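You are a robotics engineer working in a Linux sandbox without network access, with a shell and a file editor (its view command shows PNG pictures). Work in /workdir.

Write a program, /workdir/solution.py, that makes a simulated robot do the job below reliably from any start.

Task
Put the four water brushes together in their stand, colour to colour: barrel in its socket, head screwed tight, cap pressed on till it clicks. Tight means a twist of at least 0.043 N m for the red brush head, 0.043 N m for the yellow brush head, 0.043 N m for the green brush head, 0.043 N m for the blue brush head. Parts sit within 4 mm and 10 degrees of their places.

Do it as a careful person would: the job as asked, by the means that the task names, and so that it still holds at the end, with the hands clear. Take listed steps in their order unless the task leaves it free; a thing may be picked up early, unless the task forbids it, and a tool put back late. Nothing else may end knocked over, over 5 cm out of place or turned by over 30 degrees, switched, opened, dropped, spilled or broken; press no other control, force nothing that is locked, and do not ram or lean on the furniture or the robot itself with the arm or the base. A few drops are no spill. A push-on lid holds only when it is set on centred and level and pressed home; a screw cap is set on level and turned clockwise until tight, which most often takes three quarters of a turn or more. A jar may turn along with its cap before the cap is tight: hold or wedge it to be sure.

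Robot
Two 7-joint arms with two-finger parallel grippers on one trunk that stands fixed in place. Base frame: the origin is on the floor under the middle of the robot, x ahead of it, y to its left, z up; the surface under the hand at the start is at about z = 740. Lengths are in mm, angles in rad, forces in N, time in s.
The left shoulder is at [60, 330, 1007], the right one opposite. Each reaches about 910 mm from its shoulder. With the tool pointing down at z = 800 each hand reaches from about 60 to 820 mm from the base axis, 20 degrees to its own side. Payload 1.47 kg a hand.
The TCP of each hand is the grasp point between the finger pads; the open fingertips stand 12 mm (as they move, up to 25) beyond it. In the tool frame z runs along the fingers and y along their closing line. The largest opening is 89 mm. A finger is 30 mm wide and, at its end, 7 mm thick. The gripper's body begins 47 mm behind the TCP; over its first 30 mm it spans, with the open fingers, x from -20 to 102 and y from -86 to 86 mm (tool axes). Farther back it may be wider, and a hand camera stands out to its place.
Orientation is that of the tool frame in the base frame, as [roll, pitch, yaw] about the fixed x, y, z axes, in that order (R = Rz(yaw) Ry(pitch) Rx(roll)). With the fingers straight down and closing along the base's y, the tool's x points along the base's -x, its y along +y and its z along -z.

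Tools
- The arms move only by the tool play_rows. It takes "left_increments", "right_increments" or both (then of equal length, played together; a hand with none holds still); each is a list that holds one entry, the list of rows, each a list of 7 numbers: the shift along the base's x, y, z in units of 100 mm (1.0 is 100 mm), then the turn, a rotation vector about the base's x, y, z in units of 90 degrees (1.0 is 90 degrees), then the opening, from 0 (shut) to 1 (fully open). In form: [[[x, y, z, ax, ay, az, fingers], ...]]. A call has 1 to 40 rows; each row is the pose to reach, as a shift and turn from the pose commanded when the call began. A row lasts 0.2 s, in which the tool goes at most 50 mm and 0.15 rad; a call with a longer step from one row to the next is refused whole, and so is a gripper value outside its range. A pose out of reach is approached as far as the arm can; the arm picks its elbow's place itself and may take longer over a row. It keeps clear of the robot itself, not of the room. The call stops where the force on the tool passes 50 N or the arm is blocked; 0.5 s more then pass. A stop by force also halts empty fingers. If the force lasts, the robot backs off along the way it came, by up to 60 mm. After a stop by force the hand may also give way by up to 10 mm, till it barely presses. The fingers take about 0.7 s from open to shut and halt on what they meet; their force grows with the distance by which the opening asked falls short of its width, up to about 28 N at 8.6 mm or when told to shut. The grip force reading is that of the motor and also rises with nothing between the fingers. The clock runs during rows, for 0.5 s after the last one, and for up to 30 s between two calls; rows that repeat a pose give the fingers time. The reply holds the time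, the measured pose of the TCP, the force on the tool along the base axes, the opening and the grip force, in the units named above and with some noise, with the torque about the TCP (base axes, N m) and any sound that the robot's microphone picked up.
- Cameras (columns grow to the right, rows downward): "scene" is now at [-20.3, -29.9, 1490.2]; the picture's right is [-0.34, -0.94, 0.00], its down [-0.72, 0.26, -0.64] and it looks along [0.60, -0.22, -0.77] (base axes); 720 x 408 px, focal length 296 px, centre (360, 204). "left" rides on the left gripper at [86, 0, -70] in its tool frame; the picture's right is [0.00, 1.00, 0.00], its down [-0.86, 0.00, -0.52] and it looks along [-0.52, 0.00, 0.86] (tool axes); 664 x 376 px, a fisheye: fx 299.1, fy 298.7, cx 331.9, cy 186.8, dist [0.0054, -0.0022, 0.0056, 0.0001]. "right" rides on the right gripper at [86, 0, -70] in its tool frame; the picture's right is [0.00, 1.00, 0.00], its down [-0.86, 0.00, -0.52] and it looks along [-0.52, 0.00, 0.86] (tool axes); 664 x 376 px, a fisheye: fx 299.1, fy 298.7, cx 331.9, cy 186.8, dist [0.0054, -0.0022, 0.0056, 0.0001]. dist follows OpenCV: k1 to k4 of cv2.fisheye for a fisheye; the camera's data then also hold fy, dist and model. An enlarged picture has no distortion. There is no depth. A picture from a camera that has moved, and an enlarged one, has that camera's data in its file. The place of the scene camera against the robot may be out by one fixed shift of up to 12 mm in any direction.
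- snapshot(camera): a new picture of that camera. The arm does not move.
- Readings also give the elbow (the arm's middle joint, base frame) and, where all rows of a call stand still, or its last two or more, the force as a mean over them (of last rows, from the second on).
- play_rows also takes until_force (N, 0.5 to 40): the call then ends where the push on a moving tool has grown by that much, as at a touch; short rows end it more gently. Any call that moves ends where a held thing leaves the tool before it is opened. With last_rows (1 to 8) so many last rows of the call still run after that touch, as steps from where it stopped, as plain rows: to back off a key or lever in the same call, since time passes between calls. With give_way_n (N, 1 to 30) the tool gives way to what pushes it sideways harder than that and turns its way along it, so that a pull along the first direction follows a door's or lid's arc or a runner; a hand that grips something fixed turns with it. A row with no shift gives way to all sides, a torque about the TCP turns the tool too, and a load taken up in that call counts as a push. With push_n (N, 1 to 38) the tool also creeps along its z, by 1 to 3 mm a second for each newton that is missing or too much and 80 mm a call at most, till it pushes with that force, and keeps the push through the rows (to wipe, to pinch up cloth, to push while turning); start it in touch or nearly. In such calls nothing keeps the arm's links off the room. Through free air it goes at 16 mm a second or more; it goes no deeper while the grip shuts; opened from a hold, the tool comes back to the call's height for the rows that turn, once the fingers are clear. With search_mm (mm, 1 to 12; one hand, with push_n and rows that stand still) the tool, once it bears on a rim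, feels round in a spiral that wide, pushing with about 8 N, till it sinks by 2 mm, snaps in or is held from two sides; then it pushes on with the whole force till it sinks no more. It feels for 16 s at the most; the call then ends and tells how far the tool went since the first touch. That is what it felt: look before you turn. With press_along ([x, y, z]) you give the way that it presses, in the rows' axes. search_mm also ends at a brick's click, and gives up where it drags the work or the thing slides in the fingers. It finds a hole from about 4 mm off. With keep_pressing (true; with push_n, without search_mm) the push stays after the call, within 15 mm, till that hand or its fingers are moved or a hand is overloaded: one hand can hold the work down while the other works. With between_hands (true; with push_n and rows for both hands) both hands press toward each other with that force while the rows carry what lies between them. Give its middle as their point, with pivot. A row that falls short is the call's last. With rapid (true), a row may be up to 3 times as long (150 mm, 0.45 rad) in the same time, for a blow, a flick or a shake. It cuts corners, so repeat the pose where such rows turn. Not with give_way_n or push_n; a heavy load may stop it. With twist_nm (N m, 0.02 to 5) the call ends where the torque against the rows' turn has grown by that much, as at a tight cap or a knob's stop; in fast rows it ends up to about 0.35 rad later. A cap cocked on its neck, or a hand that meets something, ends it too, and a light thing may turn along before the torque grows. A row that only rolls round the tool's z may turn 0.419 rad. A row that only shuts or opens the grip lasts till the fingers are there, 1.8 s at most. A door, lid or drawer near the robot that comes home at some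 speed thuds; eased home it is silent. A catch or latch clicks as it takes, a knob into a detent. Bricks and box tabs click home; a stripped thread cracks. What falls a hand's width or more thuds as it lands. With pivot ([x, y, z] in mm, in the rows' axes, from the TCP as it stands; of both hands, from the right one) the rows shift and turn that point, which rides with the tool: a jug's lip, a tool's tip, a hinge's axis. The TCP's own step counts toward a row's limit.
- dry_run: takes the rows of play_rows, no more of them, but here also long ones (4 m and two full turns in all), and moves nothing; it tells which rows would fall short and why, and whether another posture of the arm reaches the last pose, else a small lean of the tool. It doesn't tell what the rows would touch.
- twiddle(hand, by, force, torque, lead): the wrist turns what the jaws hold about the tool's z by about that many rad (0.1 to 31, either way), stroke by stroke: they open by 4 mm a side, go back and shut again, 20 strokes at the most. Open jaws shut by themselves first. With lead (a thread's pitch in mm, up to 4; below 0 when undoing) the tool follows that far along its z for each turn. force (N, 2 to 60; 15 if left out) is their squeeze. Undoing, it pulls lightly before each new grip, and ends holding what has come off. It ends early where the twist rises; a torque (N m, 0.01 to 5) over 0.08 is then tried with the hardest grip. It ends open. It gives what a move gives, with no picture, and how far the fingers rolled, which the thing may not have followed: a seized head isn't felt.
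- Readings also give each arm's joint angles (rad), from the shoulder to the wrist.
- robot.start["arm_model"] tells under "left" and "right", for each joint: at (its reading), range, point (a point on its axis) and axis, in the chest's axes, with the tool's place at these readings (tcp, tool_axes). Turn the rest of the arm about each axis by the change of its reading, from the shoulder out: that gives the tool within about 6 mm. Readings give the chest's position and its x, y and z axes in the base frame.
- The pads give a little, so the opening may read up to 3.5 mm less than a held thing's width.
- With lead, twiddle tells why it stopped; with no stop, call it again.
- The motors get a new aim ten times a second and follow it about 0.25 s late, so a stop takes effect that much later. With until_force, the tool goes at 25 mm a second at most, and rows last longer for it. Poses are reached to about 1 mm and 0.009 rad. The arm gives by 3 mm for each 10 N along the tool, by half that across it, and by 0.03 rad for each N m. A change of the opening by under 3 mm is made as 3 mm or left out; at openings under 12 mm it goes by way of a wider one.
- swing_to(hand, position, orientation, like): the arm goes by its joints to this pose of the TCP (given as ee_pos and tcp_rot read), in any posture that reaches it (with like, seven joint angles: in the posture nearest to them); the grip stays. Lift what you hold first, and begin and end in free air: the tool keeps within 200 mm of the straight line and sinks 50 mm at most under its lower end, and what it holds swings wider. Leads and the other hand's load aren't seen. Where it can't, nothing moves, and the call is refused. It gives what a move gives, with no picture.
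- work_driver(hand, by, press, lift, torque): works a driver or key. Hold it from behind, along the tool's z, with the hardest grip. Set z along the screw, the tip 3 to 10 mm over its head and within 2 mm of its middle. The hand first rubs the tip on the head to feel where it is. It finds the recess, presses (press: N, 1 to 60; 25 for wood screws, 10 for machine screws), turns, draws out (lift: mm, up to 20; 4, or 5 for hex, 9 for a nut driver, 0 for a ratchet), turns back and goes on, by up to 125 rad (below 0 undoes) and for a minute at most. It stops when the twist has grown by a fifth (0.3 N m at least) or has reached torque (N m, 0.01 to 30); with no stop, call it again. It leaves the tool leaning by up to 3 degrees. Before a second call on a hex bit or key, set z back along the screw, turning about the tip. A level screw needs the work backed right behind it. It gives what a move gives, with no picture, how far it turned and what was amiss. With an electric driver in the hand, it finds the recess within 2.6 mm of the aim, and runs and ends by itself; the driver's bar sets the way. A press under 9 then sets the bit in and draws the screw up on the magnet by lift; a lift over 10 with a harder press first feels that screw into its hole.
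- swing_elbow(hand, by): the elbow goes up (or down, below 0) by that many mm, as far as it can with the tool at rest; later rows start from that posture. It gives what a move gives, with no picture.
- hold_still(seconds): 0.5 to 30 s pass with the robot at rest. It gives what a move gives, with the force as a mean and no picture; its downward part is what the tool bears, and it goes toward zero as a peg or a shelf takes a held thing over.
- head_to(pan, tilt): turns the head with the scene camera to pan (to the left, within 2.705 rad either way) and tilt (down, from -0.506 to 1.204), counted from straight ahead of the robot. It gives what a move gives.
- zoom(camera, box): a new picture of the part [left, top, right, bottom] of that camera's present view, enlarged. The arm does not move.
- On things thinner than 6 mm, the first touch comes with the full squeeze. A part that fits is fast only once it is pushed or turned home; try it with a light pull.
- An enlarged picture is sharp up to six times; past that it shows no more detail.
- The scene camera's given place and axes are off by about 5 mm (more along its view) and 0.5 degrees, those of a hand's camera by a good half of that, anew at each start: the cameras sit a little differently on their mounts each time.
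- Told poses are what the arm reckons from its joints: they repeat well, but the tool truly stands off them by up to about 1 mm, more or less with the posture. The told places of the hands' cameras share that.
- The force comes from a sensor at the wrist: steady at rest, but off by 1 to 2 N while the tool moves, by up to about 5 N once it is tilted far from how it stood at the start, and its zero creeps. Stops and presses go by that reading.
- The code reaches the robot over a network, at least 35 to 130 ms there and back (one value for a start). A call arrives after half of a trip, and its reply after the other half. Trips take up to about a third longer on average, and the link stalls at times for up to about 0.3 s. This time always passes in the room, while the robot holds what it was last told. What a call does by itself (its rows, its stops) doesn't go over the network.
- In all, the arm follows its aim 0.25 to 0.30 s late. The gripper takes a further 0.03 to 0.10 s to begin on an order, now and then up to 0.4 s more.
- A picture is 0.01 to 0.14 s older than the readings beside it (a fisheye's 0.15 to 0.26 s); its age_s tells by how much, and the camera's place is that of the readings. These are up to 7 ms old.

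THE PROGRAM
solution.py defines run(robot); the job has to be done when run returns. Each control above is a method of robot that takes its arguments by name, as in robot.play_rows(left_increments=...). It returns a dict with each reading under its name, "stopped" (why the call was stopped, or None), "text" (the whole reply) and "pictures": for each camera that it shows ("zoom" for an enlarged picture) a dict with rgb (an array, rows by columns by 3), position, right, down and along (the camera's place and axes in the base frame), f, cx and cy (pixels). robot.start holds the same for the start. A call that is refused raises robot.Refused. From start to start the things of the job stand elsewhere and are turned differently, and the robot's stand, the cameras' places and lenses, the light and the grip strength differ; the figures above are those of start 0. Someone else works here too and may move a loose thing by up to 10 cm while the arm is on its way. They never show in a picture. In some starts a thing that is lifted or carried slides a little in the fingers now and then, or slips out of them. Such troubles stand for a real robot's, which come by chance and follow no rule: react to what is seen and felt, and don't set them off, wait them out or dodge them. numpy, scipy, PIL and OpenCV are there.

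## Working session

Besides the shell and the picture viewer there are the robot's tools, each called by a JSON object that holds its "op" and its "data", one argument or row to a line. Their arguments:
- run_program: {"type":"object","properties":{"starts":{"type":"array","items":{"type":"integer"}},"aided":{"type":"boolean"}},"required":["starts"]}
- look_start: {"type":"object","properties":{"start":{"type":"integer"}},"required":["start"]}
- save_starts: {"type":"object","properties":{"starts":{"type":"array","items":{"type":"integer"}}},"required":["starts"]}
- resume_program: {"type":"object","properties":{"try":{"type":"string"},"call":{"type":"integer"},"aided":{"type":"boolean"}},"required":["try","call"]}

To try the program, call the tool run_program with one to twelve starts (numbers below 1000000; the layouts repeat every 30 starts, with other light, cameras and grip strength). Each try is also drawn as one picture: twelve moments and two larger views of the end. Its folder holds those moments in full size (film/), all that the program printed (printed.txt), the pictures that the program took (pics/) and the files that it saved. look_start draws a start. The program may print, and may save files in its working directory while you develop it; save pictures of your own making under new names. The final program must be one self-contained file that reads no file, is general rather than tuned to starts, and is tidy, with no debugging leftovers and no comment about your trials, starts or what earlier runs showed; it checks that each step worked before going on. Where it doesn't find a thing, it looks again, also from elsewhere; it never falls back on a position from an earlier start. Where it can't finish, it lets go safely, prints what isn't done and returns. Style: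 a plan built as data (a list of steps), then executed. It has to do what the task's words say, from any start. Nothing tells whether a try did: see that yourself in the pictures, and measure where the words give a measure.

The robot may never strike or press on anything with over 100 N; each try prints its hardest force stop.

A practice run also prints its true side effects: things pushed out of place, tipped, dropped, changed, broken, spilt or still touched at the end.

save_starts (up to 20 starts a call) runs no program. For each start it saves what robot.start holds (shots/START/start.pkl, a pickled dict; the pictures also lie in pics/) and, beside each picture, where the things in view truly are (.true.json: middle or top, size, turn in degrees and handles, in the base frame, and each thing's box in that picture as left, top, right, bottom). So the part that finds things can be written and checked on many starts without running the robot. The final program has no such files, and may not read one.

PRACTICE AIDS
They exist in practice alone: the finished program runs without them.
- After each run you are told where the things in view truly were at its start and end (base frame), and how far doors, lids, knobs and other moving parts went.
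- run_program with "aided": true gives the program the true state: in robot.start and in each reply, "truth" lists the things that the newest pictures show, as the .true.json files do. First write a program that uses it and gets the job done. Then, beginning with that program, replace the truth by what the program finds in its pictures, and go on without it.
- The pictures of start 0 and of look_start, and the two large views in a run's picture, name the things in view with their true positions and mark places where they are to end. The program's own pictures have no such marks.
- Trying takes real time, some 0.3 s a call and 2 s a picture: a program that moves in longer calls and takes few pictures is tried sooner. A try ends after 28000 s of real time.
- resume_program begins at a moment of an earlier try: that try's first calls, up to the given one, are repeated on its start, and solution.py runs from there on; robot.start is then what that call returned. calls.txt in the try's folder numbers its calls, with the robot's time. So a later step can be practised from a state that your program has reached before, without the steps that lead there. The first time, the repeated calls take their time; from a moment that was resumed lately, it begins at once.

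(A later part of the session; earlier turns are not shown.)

```bash
cd /workdir && cat src/g_job.py; cat dev/debug.py
```

```text
# ------------------------------------------------------------------- the job

ROUNDS, ATTEMPTS, PATIENCE = 3, 3, 30  # through the plan, at a step, and setbacks in all
TIGHT = 0.09  # N m: twice what is asked, to be sure of it
STROKE = 2.8
# Where to try a part's mate, in steps back and aside; the distance from the camera is the least certain.
GROPING = [(0, 0), (-1, 0), (1, 0), (-2, 0), (2, 0), (0.5, 1), (-0.5, -1), (-0.5, 1), (0.5, -1), (-3, 0), (3, 0),
           (-1.7, 1), (-1.7, -1), (1.7, 1), (1.7, -1), (-4, 0), (4, 0)]


def needed(thing, lack):
    if thing is None:
        raise Trouble(lack)
    return thing


class Job:
    """The actions that the plan is made of.  Each raises Trouble unless it is seen or felt to have worked."""

    def __init__(self, robot):
        pictures = robot.start["pictures"]
        gains = {side: colour_gains(View(pictures[side])) for side in SHOULDER}
        self.bench = Bench(side_wall(View(pictures["right"], gains["right"])))
        self.arms = left, right = [Arm(robot, side, self.bench, gains[side]) for side in ("left", "right")]
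        left.other, right.other = right, left
        self.planner = Planner(self.bench, self.arms)
        self.random = np.random.default_rng(2)
        self.surveys, self.mapped, self.setbacks = 0, False, Counter()

    def holder(self):
        return next((arm for arm in self.arms if arm.load), None)

    # Looking

    def survey(self):
        """Map the table from above; from other spots each time."""
        left, right = self.arms
        rows = self.bench.wall + np.array([150, 380, 600, 780])
        tours = [(arm, [(450, first), (690, first), (690, second), (450, second)])
                 for arm, first, second in ((left, rows[2], rows[3]), (right, rows[1], rows[0]))]
        views = []
        for arm, spots in tours[::-1] if right.load else tours:
            arm.other.park()
            if not arm.load:
                arm.set_opening(FULL_OPENING)
            for spot in spots:
                eye = [*(spot + self.random.uniform(-40, 30, 2) * bool(self.surveys)), TABLE + 350]
                blocks = arm.obstacles()
                tools = [pose(eye, frame(-UP, heading(roll))) @ inv(CAMERA) for roll in np.radians([-90, -60, -120])]
                reached = [arm.reach([tool], blocks) for tool in tools if room_along([tool], arm.balls(), blocks) > 12]
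                if any(len(goals) for goals, _ in reached):
                    arm.travel(*map(np.concatenate, zip(*reached)))
                    arm.calibrate()
                    views.append(arm.snapshot())
        self.surveys += 1
        if len(views) < 2:
            raise Trouble("the cameras cannot be brought over the table")
        self.bench.map(views, [arm.load for arm in self.arms])
        self.mapped = True

    def check_stand(self, views, doubt=0.7):
        bench = self.bench
        found = fit(bench.landmarks(), bench.stand, views, LEVEL, 6.0, doubt=doubt)
        if found.agreement < 0.35 or norm(found.pose[:3, 3] - bench.stand[:3, 3]) > 9:
            raise Trouble("the stand is not where it was")
        bench.move_stand(found.pose)

    def check_mounted(self, part, views, slack=(3, 3, 2, 0.02, 0.02, 0.02), doubt=0.25):
        """Measure a part in the stand."""
        bench, under = self.bench, self.bench.under(part)
        behind = [Piece(None, apply(inv(part.pose) @ under.pose, under.pieces[0].corners))] if under else []
        found = fit(part.coloured + behind, part.pose, views, slack, 4.0, bench.screens(*bench.brush(part)), doubt)
        part.missed = found.agreement < 0.35
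        if part.missed:
            raise Trouble(f"the {part} is not to be seen in its place")
        part.pose = found.pose

    def check_loose(self, part, views):
        """Measure a loose part and its neighbours from close by."""
        bench, before = self.bench, part.middle()
        screens = bench.screens(part)
        found = part.fit(lying(part.pose), views, screens, 0.3)
        if found.agreement < 0.8:
            vote = Vote(views, [*(before[:2] - part.length / 2 - 22), TABLE + 2],
                        [*(before[:2] + part.length / 2 + 22), before[2] + 30], 2.5)
            found = best_fit([found, part.search(views, vote, screens) or found])
        if found.agreement < 0.5 or norm(apply(found.pose, UP * part.length / 2) - before) > 12:
            raise Trouble(f"the {part} is not where it was")
        part.pose = bench.settled(part, found.pose)
        for other in bench.loose():
            if other is not part and norm(other.middle() - before) < 70:
                found = other.fit(lying(other.pose), views, bench.screens(other))
                if found.agreement > 0.6 and found.seen > 0.5:
                    other.pose = bench.settled(other, found.pose)

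    @staticmethod
    def check_grip(arm, view):
        """Measure how the held part sits in the fingers: nearly as it was, unless it has clearly slid."""
        part, guess = arm.load, arm.tool @ arm.grip
        kept = fit(part.coloured, guess, [view], (0.3, 0.4, 5, 0.015, 0.02, 0.01), 4.0, doubt=0.03)
        slid = fit(part.coloured, guess, [view], (0.3, 3, 10, 0.4, 0.02, 0.01), 9.0, doubt=0.03)
        found = slid if slid.agreement > kept.agreement + 0.12 else kept
        if found.agreement < 0.2:
            raise Trouble(f"the {part} has shifted in the fingers")
        arm.grip = inv(arm.tool) @ found.pose

    # Handling

    def choose_pick(self, part, detour, earlier=None):
        """A pick for mounting, unless another one and the detour by the bare table cost less; or None."""
        direct = self.planner.pick(part, True, earlier=earlier) if detour else None
        if direct and direct.cost < detour:
            return direct
        plain = self.planner.pick(part, False, earlier=earlier)
        return direct if direct and not (plain and plain.cost + detour < direct.cost) else plain

    def nudge(self, part):
        """Roll a part a little away from what it lies against; tells whether there was a way to do so."""
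        for measured in False, True:
            found = self.planner.nudge(part)
            if not found:
                return False
            arm, (high, low, end) = found
            arm.other.park()
            arm.set_opening(0)
            arm.approach([high, low, end])
            if not measured:
                looks = [shifted(high, side * high[:3, 1]) for side in (-25, 25)]
                self.check_loose(part, arm.look(looks, part.middle(), part.length + 80))
        arm.move(shifted(low, 9 * UP), 0.6)
        if arm.feel_to(shifted(low, -6 * UP), 2.0, 1.0) or arm.tool[2, 3] > low[2, 3] + 4:
            raise Trouble(f"the fingertips did not come down on the {part}")
        way = (end - low)[:3, 3]
        arm.glide(shifted(arm.aim, way), 1.5, push_n=3)
        part.pose = self.bench.settled(part, shifted(part.pose, way * [0.5, 0.5, 0]))
        arm.aim = arm.tool
        arm.glide(shifted(arm.aim, 90 * UP), 6)
        return True

    def sight(self, part, detour):
        """Choose a pick and measure the part from there, till the choice stays the same."""
        earlier, nudges = None, 3
        for turns_left in range(5, -1, -1):
            pick = self.choose_pick(part, detour, earlier)
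            if (not pick or pick.hold.risk + 2 * part.fumbles >= 4) and nudges and turns_left > 1 and self.nudge(part):
                earlier, nudges, part.fumbles = None, nudges - 1, 0
                continue
            arm = needed(pick, f"there is no room to take the {part}").arm
            if earlier and (not turns_left or arm is earlier.arm and norm(turn_between(earlier.hold.tool, pick.hold.tool)) < 0.5):
                return pick
            arm.other.park()
            arm.set_opening(opening_for(pick.hold))
            arm.approach([*pick.looks, pick.above, pick.hold.tool])
            self.check_loose(part, arm.look(pick.looks, part.middle(), part.height + 75))
            earlier = pick

    def take(self, part, detour=0.0):
        """Look closely at a loose part and pick it up."""
        needed(part.pose, f"the {part} was not found")
        pick = self.sight(part, detour)
        arm, hold = pick.arm, pick.hold
        arm.other.park()
        arm.set_opening(opening_for(hold))
        arm.approach([pick.above, hold.tool])
        arm.move(shifted(hold.tool, 28 * UP), 0.6)
        part.fumbles += 1
        if not arm.feel_to(hold.tool) and arm.tool[2, 3] > hold.tool[2, 3] + 1.5:
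            raise Trouble(f"the fingers met something above the {part}")
        height = arm.tool[2, 3] - hold.tool[2, 3]
        arm.set_opening(0)
        if not part.width - 4.5 < arm.width < hold.across + 2.5:
            arm.set_opening(opening_for(hold))
            raise Trouble(f"the fingers missed the {part}")
        arm.grip = arm.first_grip = pose(-height * hold.tool[2, :3]) @ hold.grip
        arm.load, part.pose, part.fumbles = part, None, 0
        arm.glide(shifted(arm.aim, 70 * UP), 8)
        return pick

    def lay_down(self, arm):
        part = arm.load
        place = needed(self.planner.resting_place(arm, part), "there is no bare table in reach")
        tool = place @ inv(arm.first_grip)
        arm.other.park()
        arm.approach([shifted(tool, 80 * UP), tool])
        if arm.feel_to(shifted(tool, 6 * UP)):
            arm.feel_to(shifted(tool, -0.5 * UP), 2.5, 1.0)
        elif arm.tool[2, 3] > tool[2, 3] + 30:
            raise Trouble("the table is not bare there")
        arm.load, part.pose = None, place
        arm.set_opening(arm.width + 12)
        arm.move(shifted(tool, 80 * UP))

    def empty_hands(self):
        if self.holder():
            self.lay_down(self.holder())

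    def make_room(self):
        """Move the heads and caps that the brushes would shut in away from the stand."""
        bench = self.bench
        brushes = [one for part in bench.parts.values() for one in part.blocks(bench.seat(part))]
        self.empty_hands()
        for part in bench.loose():
            if distance(part.middle(), bench.stand_blocks(), 150) < 150 and not self.planner.pick(part, False, extra=brushes):
                self.lay_down(self.take(part).arm)

    def mount(self, part):
        """Bring a part onto its seat, by way of the bare table if it can't be held right where it lies."""
        self.empty_hands()
        for detour in 3.5, 8, 99:
            pick = self.take(part, detour)
            way = pick.for_mounting and self.planner.mounting(pick.arm, part, pick.arm.grip)
            if way:
                return self.set_on(pick.arm, part, way)
            self.lay_down(pick.arm)
        raise Trouble(f"the {part} cannot be brought to the stand")

    def set_on(self, arm, part, way):
        """Sight the held part and its mate from both sides and from close by, join them, let go and look again."""
        bench, under = self.bench, self.bench.under(part)
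        arm.other.park()
        arm.approach([way.entry, *way.looks, way.above, way.tool, way.away])
        self.check_stand([arm.snapshot()])
        mouth = apply(bench.seat(part), UP * (part.mouth - part.seat))
        size = part.length + 75
        views = arm.look(way.looks, mouth - 22 * UP * bool(under), size)
        self.check_grip(arm, arm.zoom(apply(arm.tool @ arm.grip, UP * part.length / 2), size, past_hand=False))
        for doubt in [0.25, 0.25], [0.3, 0.3, 0.03]:
            if len(doubt) > len(views):
                arm.move(way.above)
                views.append(arm.zoom(mouth, size, past_hand=False))
                self.check_grip(arm, views[-1])
                views[-1].screens += part.blocks(arm.tool @ arm.grip)
            if under:
                self.check_mounted(under, views, doubt=doubt)
            else:
                self.check_stand(views, doubt)
            way = needed(self.planner.way_to_seat(part, arm.grip, way.angle, 0), f"the {part} sits badly in the fingers")
        clicks = arm.clicks
        self.insert(arm, part, way)
        arm.load, part.pose, part.mounted = None, shifted(bench.seat(part), UP * (part.rest - part.seat)), True
        arm.set_opening(part.width + 9)
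        arm.move(way.away)
        view = arm.zoom(apply(part.pose, UP * (part.height - 30)), 90)
        arm.move(way.entry)
        part.clicked = arm.clicks > clicks
        self.check_mounted(part, [view], (1.5, 1.5, 3, 0.03, 0.03, 0.02))

    @staticmethod
    def insert(arm, part, way):
        """Lower a held part into or over its mate; where it meets the rim, lift it and try a little further on."""
        travel, base = part.mouth - part.rest, arm.grip[:3, 3]
        step, pace = (1.5, 0.7) if travel < 5 else (3.0, 2.0)
        rim = shifted(way.tool, travel * UP)
        if travel < 5:  # too short a way in to be told from the pictures, so feel for the rim's height first
            beside = shifted(rim, 4.5 * way.side)
            arm.move(shifted(beside, 5 * UP), 0.8, base)
            if arm.feel_to(shifted(beside, -6 * UP), 3.0, pace):
                raise Trouble(f"there is nothing under the {part}")
            rim[2, 3] = arm.tool[2, 3]
            arm.move(shifted(beside, 5 * UP))
        for back, side in GROPING:
            high = shifted(rim, step * (back * way.back + side * way.side) + 2.2 * UP)
            low = shifted(high, -UP * (travel + (3.2 if travel < 5 else 1.8)))
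            arm.move(high, 0.5, base)
            if not arm.feel_to(low, 3.0, pace) and 0.6 < rim[2, 3] - arm.tool[2, 3] < travel - 0.8:
                arm.feel_to(shifted(low, -4 * UP * (travel < 5)), 6.0, pace)
            if rim[2, 3] - arm.tool[2, 3] > travel * 0.7:
                return
            arm.move(high)
        raise Trouble(f"the {part} would not go on")

    def hover(self, part, height, opening, roll=0.0):
        """Bring a hand over a mounted part and measure it from there; returns the arm and the tool's pose to work at."""
        self.empty_hands()
        found = self.planner.overhead(np.array([*part.middle()[:2], TABLE + height]), opening + 4, roll, self.bench.brush(part))
        arm, path = needed(found, f"no hand reaches the {part} from above")
        arm.other.park()
        arm.set_opening(opening)
        arm.approach(path)
        self.check_stand([arm.snapshot()])
        self.check_mounted(part, [arm.zoom(part.middle(), 85)], (3, 3, 0.5, 0.02, 0.02, 0.01))
        return arm, pose([*part.middle()[:2], TABLE + height], path[1][:3, :3])

    def screw(self, head):
        """Turn a head from above, stroke by stroke, until the twist shows that it is tight."""
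        arm, tool = self.hover(head, head.seat + 30, 30, STROKE)
        arm.move(shifted(tool, 50 * UP), 0.6)
        if not arm.feel_to(tool):
            raise Trouble(f"the fingers met something above the {head}")
        turned = 0.0
        while turned < 36 and not head.fast:
            arm.move(tool, 0.7)
            reply = arm.call("twiddle", hand=arm.side, by=STROKE, torque=TIGHT, lead=1.4)
            arm.aim, arm.opening = arm.tool, max(arm.width, head.width + 8)
            turned += reply["fingers rolled"]
            head.fast = "twist" in (reply["stopped"] or "")
            if reply["stopped"] and not head.fast:
                break
        arm.move(shifted(arm.aim, 80 * UP))
        if not head.fast:
            raise Trouble(f"the {head} did not come tight")
        head.pose = shifted(head.pose, UP * (TABLE + head.seat - head.pose[2, 3]))

    def press(self, cap):
        """Push a cap home with the shut fingers until it clicks."""
        home = cap.seat + cap.height + fingertip(0)
        arm, tool = self.hover(cap, home, 0)
        arm.move(shifted(tool, 14 * UP), 1.0)
        for force in 13, 19, 26:
            clicks = arm.clicks
            arm.feel_to(shifted(tool, -0.8 * force * UP), force, 1.5)
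            arm.move(shifted(tool, 8 * UP))
            cap.fast = cap.clicked or arm.clicks > clicks
            if cap.fast:
                break
        arm.move(shifted(tool, 50 * UP))
        if not cap.fast:
            raise Trouble(f"the {cap} did not click")
        cap.pose = shifted(cap.pose, UP * (TABLE + cap.seat - cap.pose[2, 3]))

    def draw_back(self):
        self.empty_hands()
        for arm in self.arms:
            arm.park()

    # Carrying on after trouble

    def back_off(self):
        """Lift any hand that is down among the things, and lay down what it holds if there is a place for it."""
        for arm in self.arms:
            if arm.tool[2, 3] < TABLE + 200:
                arm.glide(shifted(arm.aim, UP * min(90, TABLE + 220 - arm.tool[2, 3])), 10)
        try:
            self.empty_hands()
        except Trouble as trouble:
            print(f"while laying down: {trouble}")

    def attempt(self, step):
        """Do a step if it is due, with a fresh look at the table after each setback."""
        for _ in range(ATTEMPTS):
            if step.part and sum(self.setbacks.values()) > PATIENCE:
                return
            self.planner.whim = 0.7 * self.setbacks[step.name]
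            try:
                if not self.mapped:
                    self.back_off()
                    self.survey()
                if not step.part:
                    step.action(self)
                elif reached(step.needs) and not reached(step.gives):
                    step.action(self, step.part)
                return
            except Trouble as trouble:
                print(f"{step.name}: {trouble}")
                self.setbacks[step.name] += 1
                self.mapped = False


Step = namedtuple("Step", "name action part needs gives", defaults=[None] * 3)  # the last two are (part, state)


def reached(goal):
    return goal is None or getattr(*goal)


def make_plan(parts):
    plan = [Step("make room round the stand", Job.make_room)]
    for colour in COLOURS:
        barrel = parts[colour, "barrel"]
        plan += [Step(f"stand the {barrel}", Job.mount, barrel, None, (barrel, "mounted"))]
    for colour in COLOURS:
        barrel, head = parts[colour, "barrel"], parts[colour, "head"]
        plan += [Step(f"set on the {head}", Job.mount, head, (barrel, "mounted"), (head, "mounted")),
                 Step(f"screw the {head} tight", Job.screw, head, (head, "mounted"), (head, "fast"))]
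    for colour in COLOURS:
        head, cap = parts[colour, "head"], parts[colour, "cap"]
        plan += [Step(f"set on the {cap}", Job.mount, cap, (head, "fast"), (cap, "mounted")),
                 Step(f"press the {cap} home", Job.press, cap, (cap, "mounted"), (cap, "fast"))]
    return plan + [Step("draw the hands back", Job.draw_back)]


def run(robot):
    job = Job(robot)
    plan = make_plan(job.bench.parts)
    for _ in range(ROUNDS):
        for step in plan:
            job.attempt(step)
        left = [step.name for step in plan if not reached(step.gives)]
        if not left:
            break
    print("Not done: " + "; ".join(left) if left else "All four brushes are assembled.")


# ---- development aids
import pickle, time, traceback
np.set_printoptions(precision=1, suppress=True, linewidth=200)
_run = run
SWINGS = []; CHECKS = []; PICK = None
def D(*a): open('debug.txt', 'a').write(' '.join(f'{x:.2f}' if isinstance(x, float) else str(x) for x in a) + '\n')
class Spy:
    def __init__(s, robot): s.r = robot; s.Refused = robot.Refused; s.start = robot.start; s.n = 0; s.truth = {}; s.t = 0; s.pics = 0
    def __getattr__(s, n):
        def f(**k):
            s.n += 1
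            try: r = getattr(s.r, n)(**k)
            except s.Refused as e:
                s.n -= 1; D('   REFUSED', n, str(e)[:150])
                if n == 'swing_to': SWINGS.append((k['hand'], 0, [a.q for a in JOB.arms], np.array(k['like']) * SIGNS[k['hand']], None, any(a.load for a in JOB.arms)))
                raise
            if n == 'swing_to': SWINGS.append((k['hand'], 1, [a.q for a in JOB.arms], np.array(k['like']) * SIGNS[k['hand']], np.array(r[k['hand'] + '_joint angles']) * SIGNS[k['hand']], any(a.load for a in JOB.arms)))
            s.t = r.get('time', s.t); s.pics += n in ('zoom', 'snapshot')
            for t in r.get('truth', []): s.truth[t['name']] = t
            if (r.get('stopped') and 'force on the tool changed' not in r['stopped']) or r.get('heard') or 'out of reach' in r.get('text', ''):
                D('   #%d' % s.n, n, str(r.get('stopped'))[:60], r.get('heard', ''), 'OUT OF REACH' * ('out of reach' in r['text']))
            if 'search_mm' in k: D('   search:', [l for l in r['text'].split('\n') if not l.startswith(('left', 'right', 'chest', 'head', 'time'))])
            return r
        return f
def err(part, M):
    t = SPY.truth.get(f'{part.colour} brush {part.kind}')
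    return '' if t is None else f"err {apply(M, UP * part.height / 2) - t['centre']} tilt {np.degrees(np.arccos(M[2, 2])):.0f}/{t['tilt']}"
_fit = fit; LAST = []
def fit(*a, **k):
    f = _fit(*a, **k); LAST.append((f, a)); del LAST[:-40]; return f
def picture(tag, f, pieces, views):
    ims = []
    for v in views:
        im = np.ascontiguousarray(v.rgb[..., ::-1]).copy()
        for p in [p for p in pieces if p.look]:
            for x, y in v.pixels(outline(apply(f, p.corners), v.eye, 70)[0]): cv2.circle(im, (int(x * 4), int(y * 4)), 5, (0, 255, 255), -1, cv2.LINE_AA, 2)
        ims.append(cv2.resize(im, (int(im.shape[1] * 400 / im.shape[0]), 400), interpolation=cv2.INTER_AREA))
    cv2.imwrite(f'd{SPY.n:04d}_{tag}.jpg', np.hstack(ims))
def wrap(cls, name, before=None, after=None):
    raw = cls.__dict__[name]; static = isinstance(raw, staticmethod); f = raw.__func__ if static else raw
    def g(*a, **k):
        b = a if static else a[1:]
        memo = before(*b, **k) if before else None
        r = None
        try:
            r = f(*a, **k); return r
        finally:
            if after: after(memo, r, *b, **k)
    setattr(cls, name, staticmethod(g) if static else g)
def a_stand(m, r, views, *x):
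    f, a = LAST[-1]; t = SPY.truth.get('brush stand')
    D('  stand ag', float(f.agreement), 'seen', float(f.seen), 'moved', (f.pose - a[1])[:3, 3], 'err', t and f.pose[:2, 3] - t['centre'][:2])
    if f.agreement < 0.6: picture('stand', f.pose, a[0], views)
def keep(tag, part, a):
    CHECKS.append(dict(tag=tag, n=SPY.n, part=(part.colour, part.kind), args=[[tuple(p) for p in a[0]], a[1], [dict(v.__dict__, rgb=cv2.imencode('.jpg', v.rgb, [1, 97])[1], screens=[tuple(b) for b in v.screens]) for v in a[2]], a[3], a[4], [tuple(b) for b in a[5]] if len(a) > 5 else []], truth=SPY.truth.get(f'{part.colour} brush {part.kind}')))
def a_mounted(m, r, part, views, *x, **k):
    keep('mounted', part, LAST[-1][1])
    f, a = LAST[-1]; D('  mounted', part, 'ag', float(f.agreement), 'seen', float(f.seen), 'moved', (f.pose - a[1])[:3, 3], 'z', float(f.pose[2, 3]), err(part, f.pose))
    picture('mounted', f.pose, a[0], views)
def a_loose(m, r, part, views):
    f = _fit(part.pieces, part.pose, views, (.01,) * 6, 1, JOB.bench.screens(part))
    g = _fit(part.pieces, part.reversed(part.pose), views, (6, 6, 6, 0.3, 0.3, 0.01), 5.0, JOB.bench.screens(part), 0.3)
    D('  loose', part, 'ag', float(f.agreement), 'rev', float(g.agreement), 'white', *(float(part.whiteness(x.pose, views, JOB.bench.screens(part))) for x in (f, g)), 'moved', part.middle() - m, err(part, part.pose)); picture('loose', part.pose, part.pieces, views)
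def a_grip(m, r, arm, view):
    keep('grip', arm.load, LAST[-2][1])
    f, a = LAST[-2]; g = LAST[-1][0]; M = arm.tool @ arm.grip; d = inv(a[1]) @ M
    D('  grip ag', float(f.agreement), float(g.agreement), 'base moved', d[:3, 3], 'turn', np.degrees(turn_between(np.eye(4), d)), err(arm.load, M)); picture('grip', M, a[0], a[2])
def a_pick(m, p, part, *x):
    D('  pick', part, p and f'{p.arm.side} {p.hold.way} m{p.hold.margin} cost {p.cost:.1f} {"M" * p.for_mounting}', 'cpu', time.process_time() - m)
    global PICK; PICK = p
    if not p or p.cost > 4: dump_bench(f'b{SPY.n:04d}')
def plain(x):
    if isinstance(x, Block): return ('B', *x)
    if isinstance(x, list): return [plain(i) for i in x]
    return x
def dump_bench(name):
    b = JOB.bench
    pickle.dump(({k: plain(v) for k, v in b.__dict__.items() if k != 'parts'}, {k: (p.pose, p.mounted) for k, p in b.parts.items()}, SPY.truth), open(name + '.pkl', 'wb'))
def a_take(m, r, part, *x):
    if PICK: D('  took', bool(r), 'w', PICK.arm.width, 'F', PICK.arm.force, 'off', (PICK.arm.tool - PICK.hold.tool)[:3, 3] - 70 * UP * bool(r))
wrap(Job, 'take', None, a_take)
wrap(Job, 'nudge', lambda p: p.middle(), lambda m, r, p: D('  NUDGE', p, r, p.middle() - m, '#%d' % SPY.n, err(p, p.pose)))
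wrap(Job, 'check_stand', None, a_stand); wrap(Job, 'check_mounted', None, a_mounted); wrap(Job, 'check_loose', lambda p, v: p.middle(), a_loose)
wrap(Job, 'check_grip', None, a_grip); wrap(Job, 'choose_pick', lambda *a: time.process_time(), a_pick)
wrap(Job, 'insert', None, lambda m, r, arm, part, way: D('  insert', arm.side, 'angle %.0f' % np.degrees(way.angle), 'cost', float(way.cost), 'back/side/up', np.array([way.back, way.side, UP]) @ (arm.tool[:3, 3] - way.tool[:3, 3]), 'F', arm.force, 'w', arm.width))
wrap(Job, 'lay_down', lambda arm: D('  lay down', arm.load, '#%d' % SPY.n))
wrap(Job, 'survey', lambda: D(' survey #%d' % SPY.n), lambda m, r: D('  missing', [str(p) for p in JOB.bench.parts.values() if p.pose is None], [(a.offset, bool(a.calibrated)) for a in JOB.arms]))
wrap(Job, 'attempt', lambda step: (not step.part or (reached(step.needs) and not reached(step.gives))) and D(step.name, '#%d' % SPY.n, 't', float(SPY.t)))
_call = Arm.call; TW = [0, 0]
def call(arm, control, **k):
    r = _call(arm, control, **k)
    if control == 'twiddle':
        TW[0] += r['fingers rolled']; TW[1] = max(TW[1], norm(arm.force))
        if r['stopped']: D('  twiddled', arm.side, float(TW[0]), 'maxF', float(TW[1]), 'z', arm.tool[2, 3], 'room', float(joint_room(arm.q))); TW[:] = 0, 0
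    return r
Arm.call = call
_feel = Arm.feel_to
def feel(arm, target, force=4.0, step=4.0):
    r = _feel(arm, target, force, step)
    if step < 1 or force == 2: D('   feel', 'free' if r else 'stop', arm.tool[:3, 3], arm.force)
    return r
Arm.feel_to = feel
_init = Job.__init__
def init(self, robot):
    global JOB; JOB = self; _init(self, robot)
Job.__init__ = init
_print = print
def print(*a): D('!!', *a, '#%d' % SPY.n); _print(*a)
def run(robot):
    global SPY; SPY = Spy(robot); t0 = time.time()
    try: _run(SPY)
    except Exception: D(traceback.format_exc()); raise
    finally: pickle.dump((SWINGS, CHECKS), open('data.pkl', 'wb')); D('end calls', SPY.n, 'pics', SPY.pics, 'wall', time.time() - t0, 'cpu', time.process_time())
```

```bash
cd /workdir && cp -r src src_ctx6 && cat runs/036_start17/debug.txt | cut -c1-200 | head -120; ls runs/036_start17 | head -80
```

```text
make room round the stand #0 t 0.00
 survey #0
  missing [] [(array([0.7, 3.3, 3.5]), True), (array([ 0.7, -4. , -4.6]), True)]
stand the red barrel #24 t 28.30
  pick red barrel right (35, 0, 0, 0, 1) m4.5 cost 1.3 M cpu 0.31
  loose red barrel ag 0.88 rev 0.80 white 0.60 -0.13 moved [ 1.8 -0.7  0.1] err [1.1 1.1 0.4] tilt 89/90
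  pick red barrel right (35, 0, 0, 0, 0) m4.5 cost 1.1 M cpu 0.24
  took True w 20.00 F [ 0.5 -0.5 -0.5] off [ 0.2 -0.1  0.2]
  stand ag 0.98 seen 0.75 moved [ 2.2 -0.3 -0.4] err [1.6 0.4]
  grip ag 0.81 0.90 base moved [-0.6  0.  -1.6] turn [ 0.   0.4 -0. ] err [-0.5  0.7 -0.5] tilt 1/1
  stand ag 1.00 seen 0.50 moved [-0.4  0.8  0.5] err [1.2 1.2]
  grip ag 0.85 0.95 base moved [-0.1  0.1  0.3] turn [ 0.1 -0.1 -0. ] err [-1.1  0.5 -0.4] tilt 0/1
  stand ag 0.88 seen 0.50 moved [-0.2 -0.   0.2] err [1.  1.2]
  insert right angle 0 cost 0.00 back/side/up [0.8 0.3 0.8] F [-2.3 -0.8  0.8] w 20.00
  mounted red barrel ag 0.98 seen 0.60 moved [ 0.  -0.3 -0.8] z 747.18 err [ 0.9  1.2 -0.3] tilt 0/0
stand the yellow barrel #61 t 99.30
  pick yellow barrel right (35, 0, 0, 0, 0) m4.5 cost 1.7 M cpu 0.54
  loose yellow barrel ag 0.87 rev 0.79 white 0.60 -0.40 moved [ 2.1  0.4 -0.6] err [2.1 1.1 0.2] tilt 89/90
  pick yellow barrel right (35, 0, 0, 0, 0) m4.5 cost 1.8 M cpu 0.39
  took True w 20.00 F [ 0.5 -0.3 -0.3] off [-0.4 -0.6 -0.3]
   REFUSED swing_to it found no way there; nothing moved
   REFUSED swing_to it found no way there; nothing moved
  stand ag 0.88 seen 0.85 moved [0.9 0.2 0.2] err [1.9 1.4]
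  grip ag 0.83 0.90 base moved [-0.6  0.1 -1.9] turn [ 0.1  0.3 -0. ] err [-0.6  0.2 -0.5] tilt 0/1
  stand ag 0.88 seen 0.85 moved [-0.7 -0.6  0.3] err [1.2 0.8]
  grip ag 0.91 0.95 base moved [0.1 0.1 0. ] turn [ 0.1 -0.3 -0. ] err [-0.3  1.3 -0.6] tilt 0/1
  stand ag 0.78 seen 0.85 moved [ 0.2 -0.2 -0.2] err [1.4 0.6]
  insert right angle 0 cost 0.00 back/side/up [ 2.5 -0.1  1.7] F [2.5 1.  0.9] w 20.00
  mounted yellow barrel ag 0.99 seen 0.60 moved [-0.3  1.  -0.9] z 747.09 err [ 1.9  2.3 -0.4] tilt 0/0
stand the green barrel #110 t 164.70
  pick green barrel right (45, 0, 0, 0, 0) m4.5 cost 3.3 M cpu 0.79
  loose green barrel ag 0.91 rev 0.83 white 0.60 -0.40 moved [1.1 0.5 0.2] err [1.3 1.1 0.3] tilt 89/90
  pick green barrel right (45, 0, 0, 0, 0) m4.5 cost 3.3 M cpu 0.76
  took True w 20.00 F [ 0.3 -0.2 -0.4] off [ 0.3 -0.4 -0.2]
  stand ag 0.80 seen 0.89 moved [ 0.5  0.4 -0.3] err [1.9 1. ]
  grip ag 0.81 0.90 base moved [-0.6  0.  -2.2] turn [ 0.   0.4 -0. ] err [-0.1  0.5 -0.4] tilt 0/1
  stand ag 0.79 seen 0.67 moved [ 0.4 -0.3 -0.4] err [2.3 0.7]
  grip ag 0.91 0.99 base moved [ 0.2  0.1 -0.2] turn [ 0.1 -0.4 -0. ] err [0.2 0.9 0.2] tilt 0/1
  stand ag 0.64 seen 0.69 moved [-0.3 -0.  -0.5] err [2.  0.7]
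  insert right angle 0 cost 0.00 back/side/up [ 2.7 -0.9  0.6] F [ 2.3 -0.4  0.1] w 20.00
  mounted green barrel ag 0.98 seen 0.60 moved [-0.2  0.1 -1.2] z 746.76 err [ 2.4  1.7 -0.7] tilt 1/0
stand the blue barrel #154 t 226.30
  pick blue barrel right (25, 0, 0, 0, 0) m4.5 cost 0.2  cpu 0.67
  loose blue barrel ag 0.91 rev 0.83 white 0.60 -0.40 moved [-0.2  0.3 -0. ] err [1.4 1.  0.2] tilt 89/90
  pick blue barrel right (25, 0, 0, 0, 0) m4.5 cost 0.2  cpu 0.77
  took True w 20.00 F [-0.3  0.3 -0.3] off [ 0.4 -0.1  0.9]
  lay down blue barrel #169
  pick blue barrel left (35, 0, 0, 0, 0) m4.5 cost 2.3 M cpu 0.81
  loose blue barrel ag 0.92 rev 0.82 white 0.60 -0.40 moved [ 1.5 -0.5  0. ] err [ 0.1  0.9 -0. ] tilt 90/90
  pick blue barrel left (35, 0, 0, 0, 0) m4.5 cost 2.3 M cpu 0.52
  took True w 20.00 F [ 0.6  0.1 -0.4] off [ 0.1  0.2 -0.2]
  stand ag 0.79 seen 0.88 moved [ 0.1 -0.4  0.2] err [2.1 0.3]
  grip ag 0.75 0.96 base moved [-0.5  6.4 -0.8] turn [5.  0.4 0. ] err [1.5 1.2 0.2] tilt 5/0
  stand ag 0.79 seen 0.43 moved [1.5 0.5 0.7] err [3.6 0.8]
  grip ag 0.91 0.93 base moved [-0.4 -0.2 -0. ] turn [-0.1  0.1 -0. ] err [ 1.8  0.3 -0.4] tilt 0/5
  stand ag 0.78 seen 0.43 moved [-0.9 -0.   1.1] err [2.8 0.8]
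  insert left angle 0 cost 0.00 back/side/up [12.2  0.2 34. ] F [ 1.7  0.  -0.9] w 20.00
!! stand the blue barrel: the blue barrel would not go on #277
  lay down blue barrel #278
 survey #284
  missing [] [(array([0.7, 3.3, 3.5]), True), (array([ 0.7, -4. , -4.6]), True)]
  pick blue barrel left (35, 0, 0, 0, 1) m4.5 cost 2.3 M cpu 0.49
  loose blue barrel ag 0.86 rev 0.78 white 0.60 -0.13 moved [ 1.9 -0.9  0.1] err [ 0.3 -0.2  0.1] tilt 90/90
  pick blue barrel left (35, 0, 0, 0, 0) m4.5 cost 2.1 M cpu 0.25
  took True w 20.00 F [ 1.3 -0.2 -0.6] off [-0.  -0.1  0.3]
  stand ag 0.80 seen 0.87 moved [2.7 0.2 0.1] err [1.7 0. ]
  grip ag 0.75 0.92 base moved [-0.6  6.4  0.8] turn [ 5.8  0.4 -0. ] err [ 0.2  0.4 -0.5] tilt 6/0
  stand ag 0.81 seen 0.43 moved [1.8 0.9 1. ] err [3.5 0.9]
  grip ag 0.93 0.94 base moved [ 0.4  0.  -0.2] turn [ 0.  -0.5 -0. ] err [0.5 0.1 0. ] tilt 1/6
  stand ag 0.82 seen 0.43 moved [-0.5  0.   1.3] err [3.1 0.9]
  insert left angle 0 cost 0.00 back/side/up [11.6 -0.1 33.8] F [ 1.6  0.1 -0.9] w 20.00
!! stand the blue barrel: the blue barrel would not go on #409
  lay down blue barrel #410
 survey #417
  missing [] [(array([0.7, 3.3, 3.5]), True), (array([ 0.7, -4. , -4.6]), True)]
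  pick blue barrel left (35, 0, 0, 0, 1) m4.5 cost 2.1 M cpu 0.42
  loose blue barrel ag 0.87 rev 0.79 white 0.60 -0.13 moved [0.5 0.4 0.2] err [0.7 0.3 0.4] tilt 89/90
  pick blue barrel left (35, 0, 0, 0, 0) m4.5 cost 1.3 M cpu 0.19
  took True w 20.00 F [ 0.8  0.2 -0.5] off [ 0.3  0.5 -1. ]
  stand ag 0.78 seen 0.88 moved [1.7 1.5 0.4] err [1.5 1.2]
  grip ag 0.72 0.89 base moved [-0.6  6.2  0.7] turn [ 5.2  0.5 -0. ] err [0.4 0.  0.5] tilt 5/0
  stand ag 0.79 seen 0.44 moved [ 2.4 -0.4  0.9] err [3.9 0.8]
  grip ag 0.85 0.87 base moved [-0.2  0.1 -2.5] turn [ 0.  -0.1 -0. ] err [ 0.8  0.8 -0.3] tilt 0/5
  stand ag 0.79 seen 0.45 moved [-0.6 -0.2  1.3] err [3.3 0.6]
  insert left angle 0 cost 0.00 back/side/up [12.3  0.5 34. ] F [ 2.   0.1 -0.9] w 20.00
!! stand the blue barrel: the blue barrel would not go on #549
set on the red head #549 t 768.00
  lay down blue barrel #550
 survey #556
  missing [] [(array([0.7, 3.3, 3.5]), True), (array([ 0.7, -4. , -4.6]), True)]
  pick red head left (38, 0, 0, 0, 0) m4.5 cost 0.8 M cpu 0.38
  loose red head ag 0.92 rev 0.48 white 0.60 -0.39 moved [-0.2 -0.4  0.2] err [-0.1  0.8  0.3] tilt 93/93
  pick red head left (25, 0, 0, 0, 0) m4.5 cost 0.6  cpu 1.15
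  took True w 16.80 F [ 0.3  0.4 -0.1] off [-0.4 -0.2  0.2]
  lay down red head #592
  pick red head left (45, 0, 0, 0, 0) m4.5 cost 0.6 M cpu 0.66
  loose red head ag 0.91 rev 0.49 white 0.60 -0.40 moved [-2.3  2.2  1.2] err [-0.1  0.2  0.3] tilt 103/103
  pick red head left (38, 0, 0, 0, 0) m4.5 cost 1.3 M cpu 0.64
  took True w 16.80 F [ 1.3  0.1 -0.4] off [-0.1  0.  -0.3]
  stand ag 0.79 seen 0.84 moved [-0.3 -0.8  0.6] err [-0.6 -0. ]
  grip ag 0.36 0.39 base moved [-0.   0.   1.6] turn [ 0. -0. -0.] err [-0.8 -0.3  1.5] tilt 0/1
  mounted red barrel ag 0.75 seen 0.58 moved [-0.5 -0.6  1.6] z 748.75 err [-1.2 -0.3  1.3] tilt 0/0
  grip ag 0.30 0.44 base moved [-0.  -0.1 -0.7] turn [-1.7  0.1 -0. ] err [-0.8 -0.7  0.6] tilt 2/1
  mounted red barrel ag 0.77 seen 0.50 moved [ 0.1  0.  -0.5] z 748.27 err [-0.8 -0.1  0.8] tilt 0/0
   feel stop [500.4 119.6 864.7] [0.1 0.5 0.4]
   feel free [502.5 115.6 861.2] [0.3 0.8 2.1]
  insert left angle 195 cost 0.29 back/side/up [ 0.6 -0.5  0.6] F [0.3 0.8 2.1] w 16.80
  mounted red head ag 0.95 seen 0.86 moved [-0.  -0.2  1.1] z 849.09 err [ 0.5 -0.1  1.6] tilt 0/0
screw the red head tight #632 t 910.50
  stand ag 0.72 seen 0.78 moved [0.5 0.  0.4] err [-0.2  0. ]
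  mounted red head ag 0.77 seen 0.50 moved [-1.1 -0.3  0. ] z 849.11 err [ 0.3 -0.4  1.6] tilt 0/0
   #656 twiddle the twist at the wrist rose to the torque asked for  
  twiddled left 18.80 maxF 0.97 z 874.10 room 1.01
set on the yellow head #657 t 1023.60
  pick yellow head right (45, 0, 0, 0, 0) m4.5 cost 1.0 M cpu 0.53
  loose yellow head ag 0.89 rev 0.47 white 0.60 -0.40 moved [ 2.1  0.4 -0.3] err [0.7 1.4 0.2] tilt 81/81
  pick yellow head right (38, 0, 0, 0, 0) m2 cost 3.0 M cpu 0.85
  took True w 16.80 F [-0.5 -0.1 -0.1] off [-0.  -0.1  0.1]
  stand ag 0.76 seen 0.95 moved [1.3 2.  0.3] err [1.2 2. ]
  grip ag 0.31 0.40 base moved [ 0.   0.  -2.5] turn [-0. -0. -0.] err [ 1.   0.1 -0. ] tilt 0/2
b0720.pkl
b0728.pkl
b0788.pkl
b1125.pkl
b1255.pkl
b1444.pkl
calls.txt
d0032_loose.jpg
d0052_grip.jpg
d0054_grip.jpg
d0061_mounted.jpg
d0069_loose.jpg
d0090_grip.jpg
d0092_grip.jpg
d0110_mounted.jpg
d0118_loose.jpg
d0135_grip.jpg
d0137_grip.jpg
d0154_mounted.jpg
d0162_loose.jpg
d0182_loose.jpg
d0196_grip.jpg
d0198_grip.jpg
d0312_loose.jpg
d0327_grip.jpg
d0329_grip.jpg
d0446_loose.jpg
d0462_grip.jpg
d0464_grip.jpg
d0586_loose.jpg
d0605_loose.jpg
d0619_grip.jpg
d0619_mounted.jpg
d0621_grip.jpg
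d0621_mounted.jpg
d0632_mounted.jpg
d0636_mounted.jpg
d0666_loose.jpg
d0683_grip.jpg
d0683_mounted.jpg
d0685_grip.jpg
d0685_mounted.jpg
d0694_mounted.jpg
d0698_mounted.jpg
d0728_loose.jpg
d0741_grip.jpg
d0741_mounted.jpg
d0743_grip.jpg
d0743_mounted.jpg
d0755_mounted.jpg
d0758_stand.jpg
d0759_mounted.jpg
d0788_loose.jpg
d0803_grip.jpg
d0803_mounted.jpg
d0805_grip.jpg
d0805_mounted.jpg
d0811_mounted.jpg
d0815_mounted.jpg
d0829_loose.jpg
d0851_loose.jpg
d0867_grip.jpg
d0867_mounted.jpg
d0869_grip.jpg
d0869_mounted.jpg
d0875_mounted.jpg
d0879_mounted.jpg
d0891_loose.jpg
d0907_grip.jpg
d0907_mounted.jpg
d0909_grip.jpg
d0909_mounted.jpg
d0915_mounted.jpg
d0919_mounted.jpg
d0933_loose.jpg
d0948_grip.jpg
d0948_stand.jpg
d0985_loose.jpg
d1000_grip.jpg
d1000_stand.jpg
```

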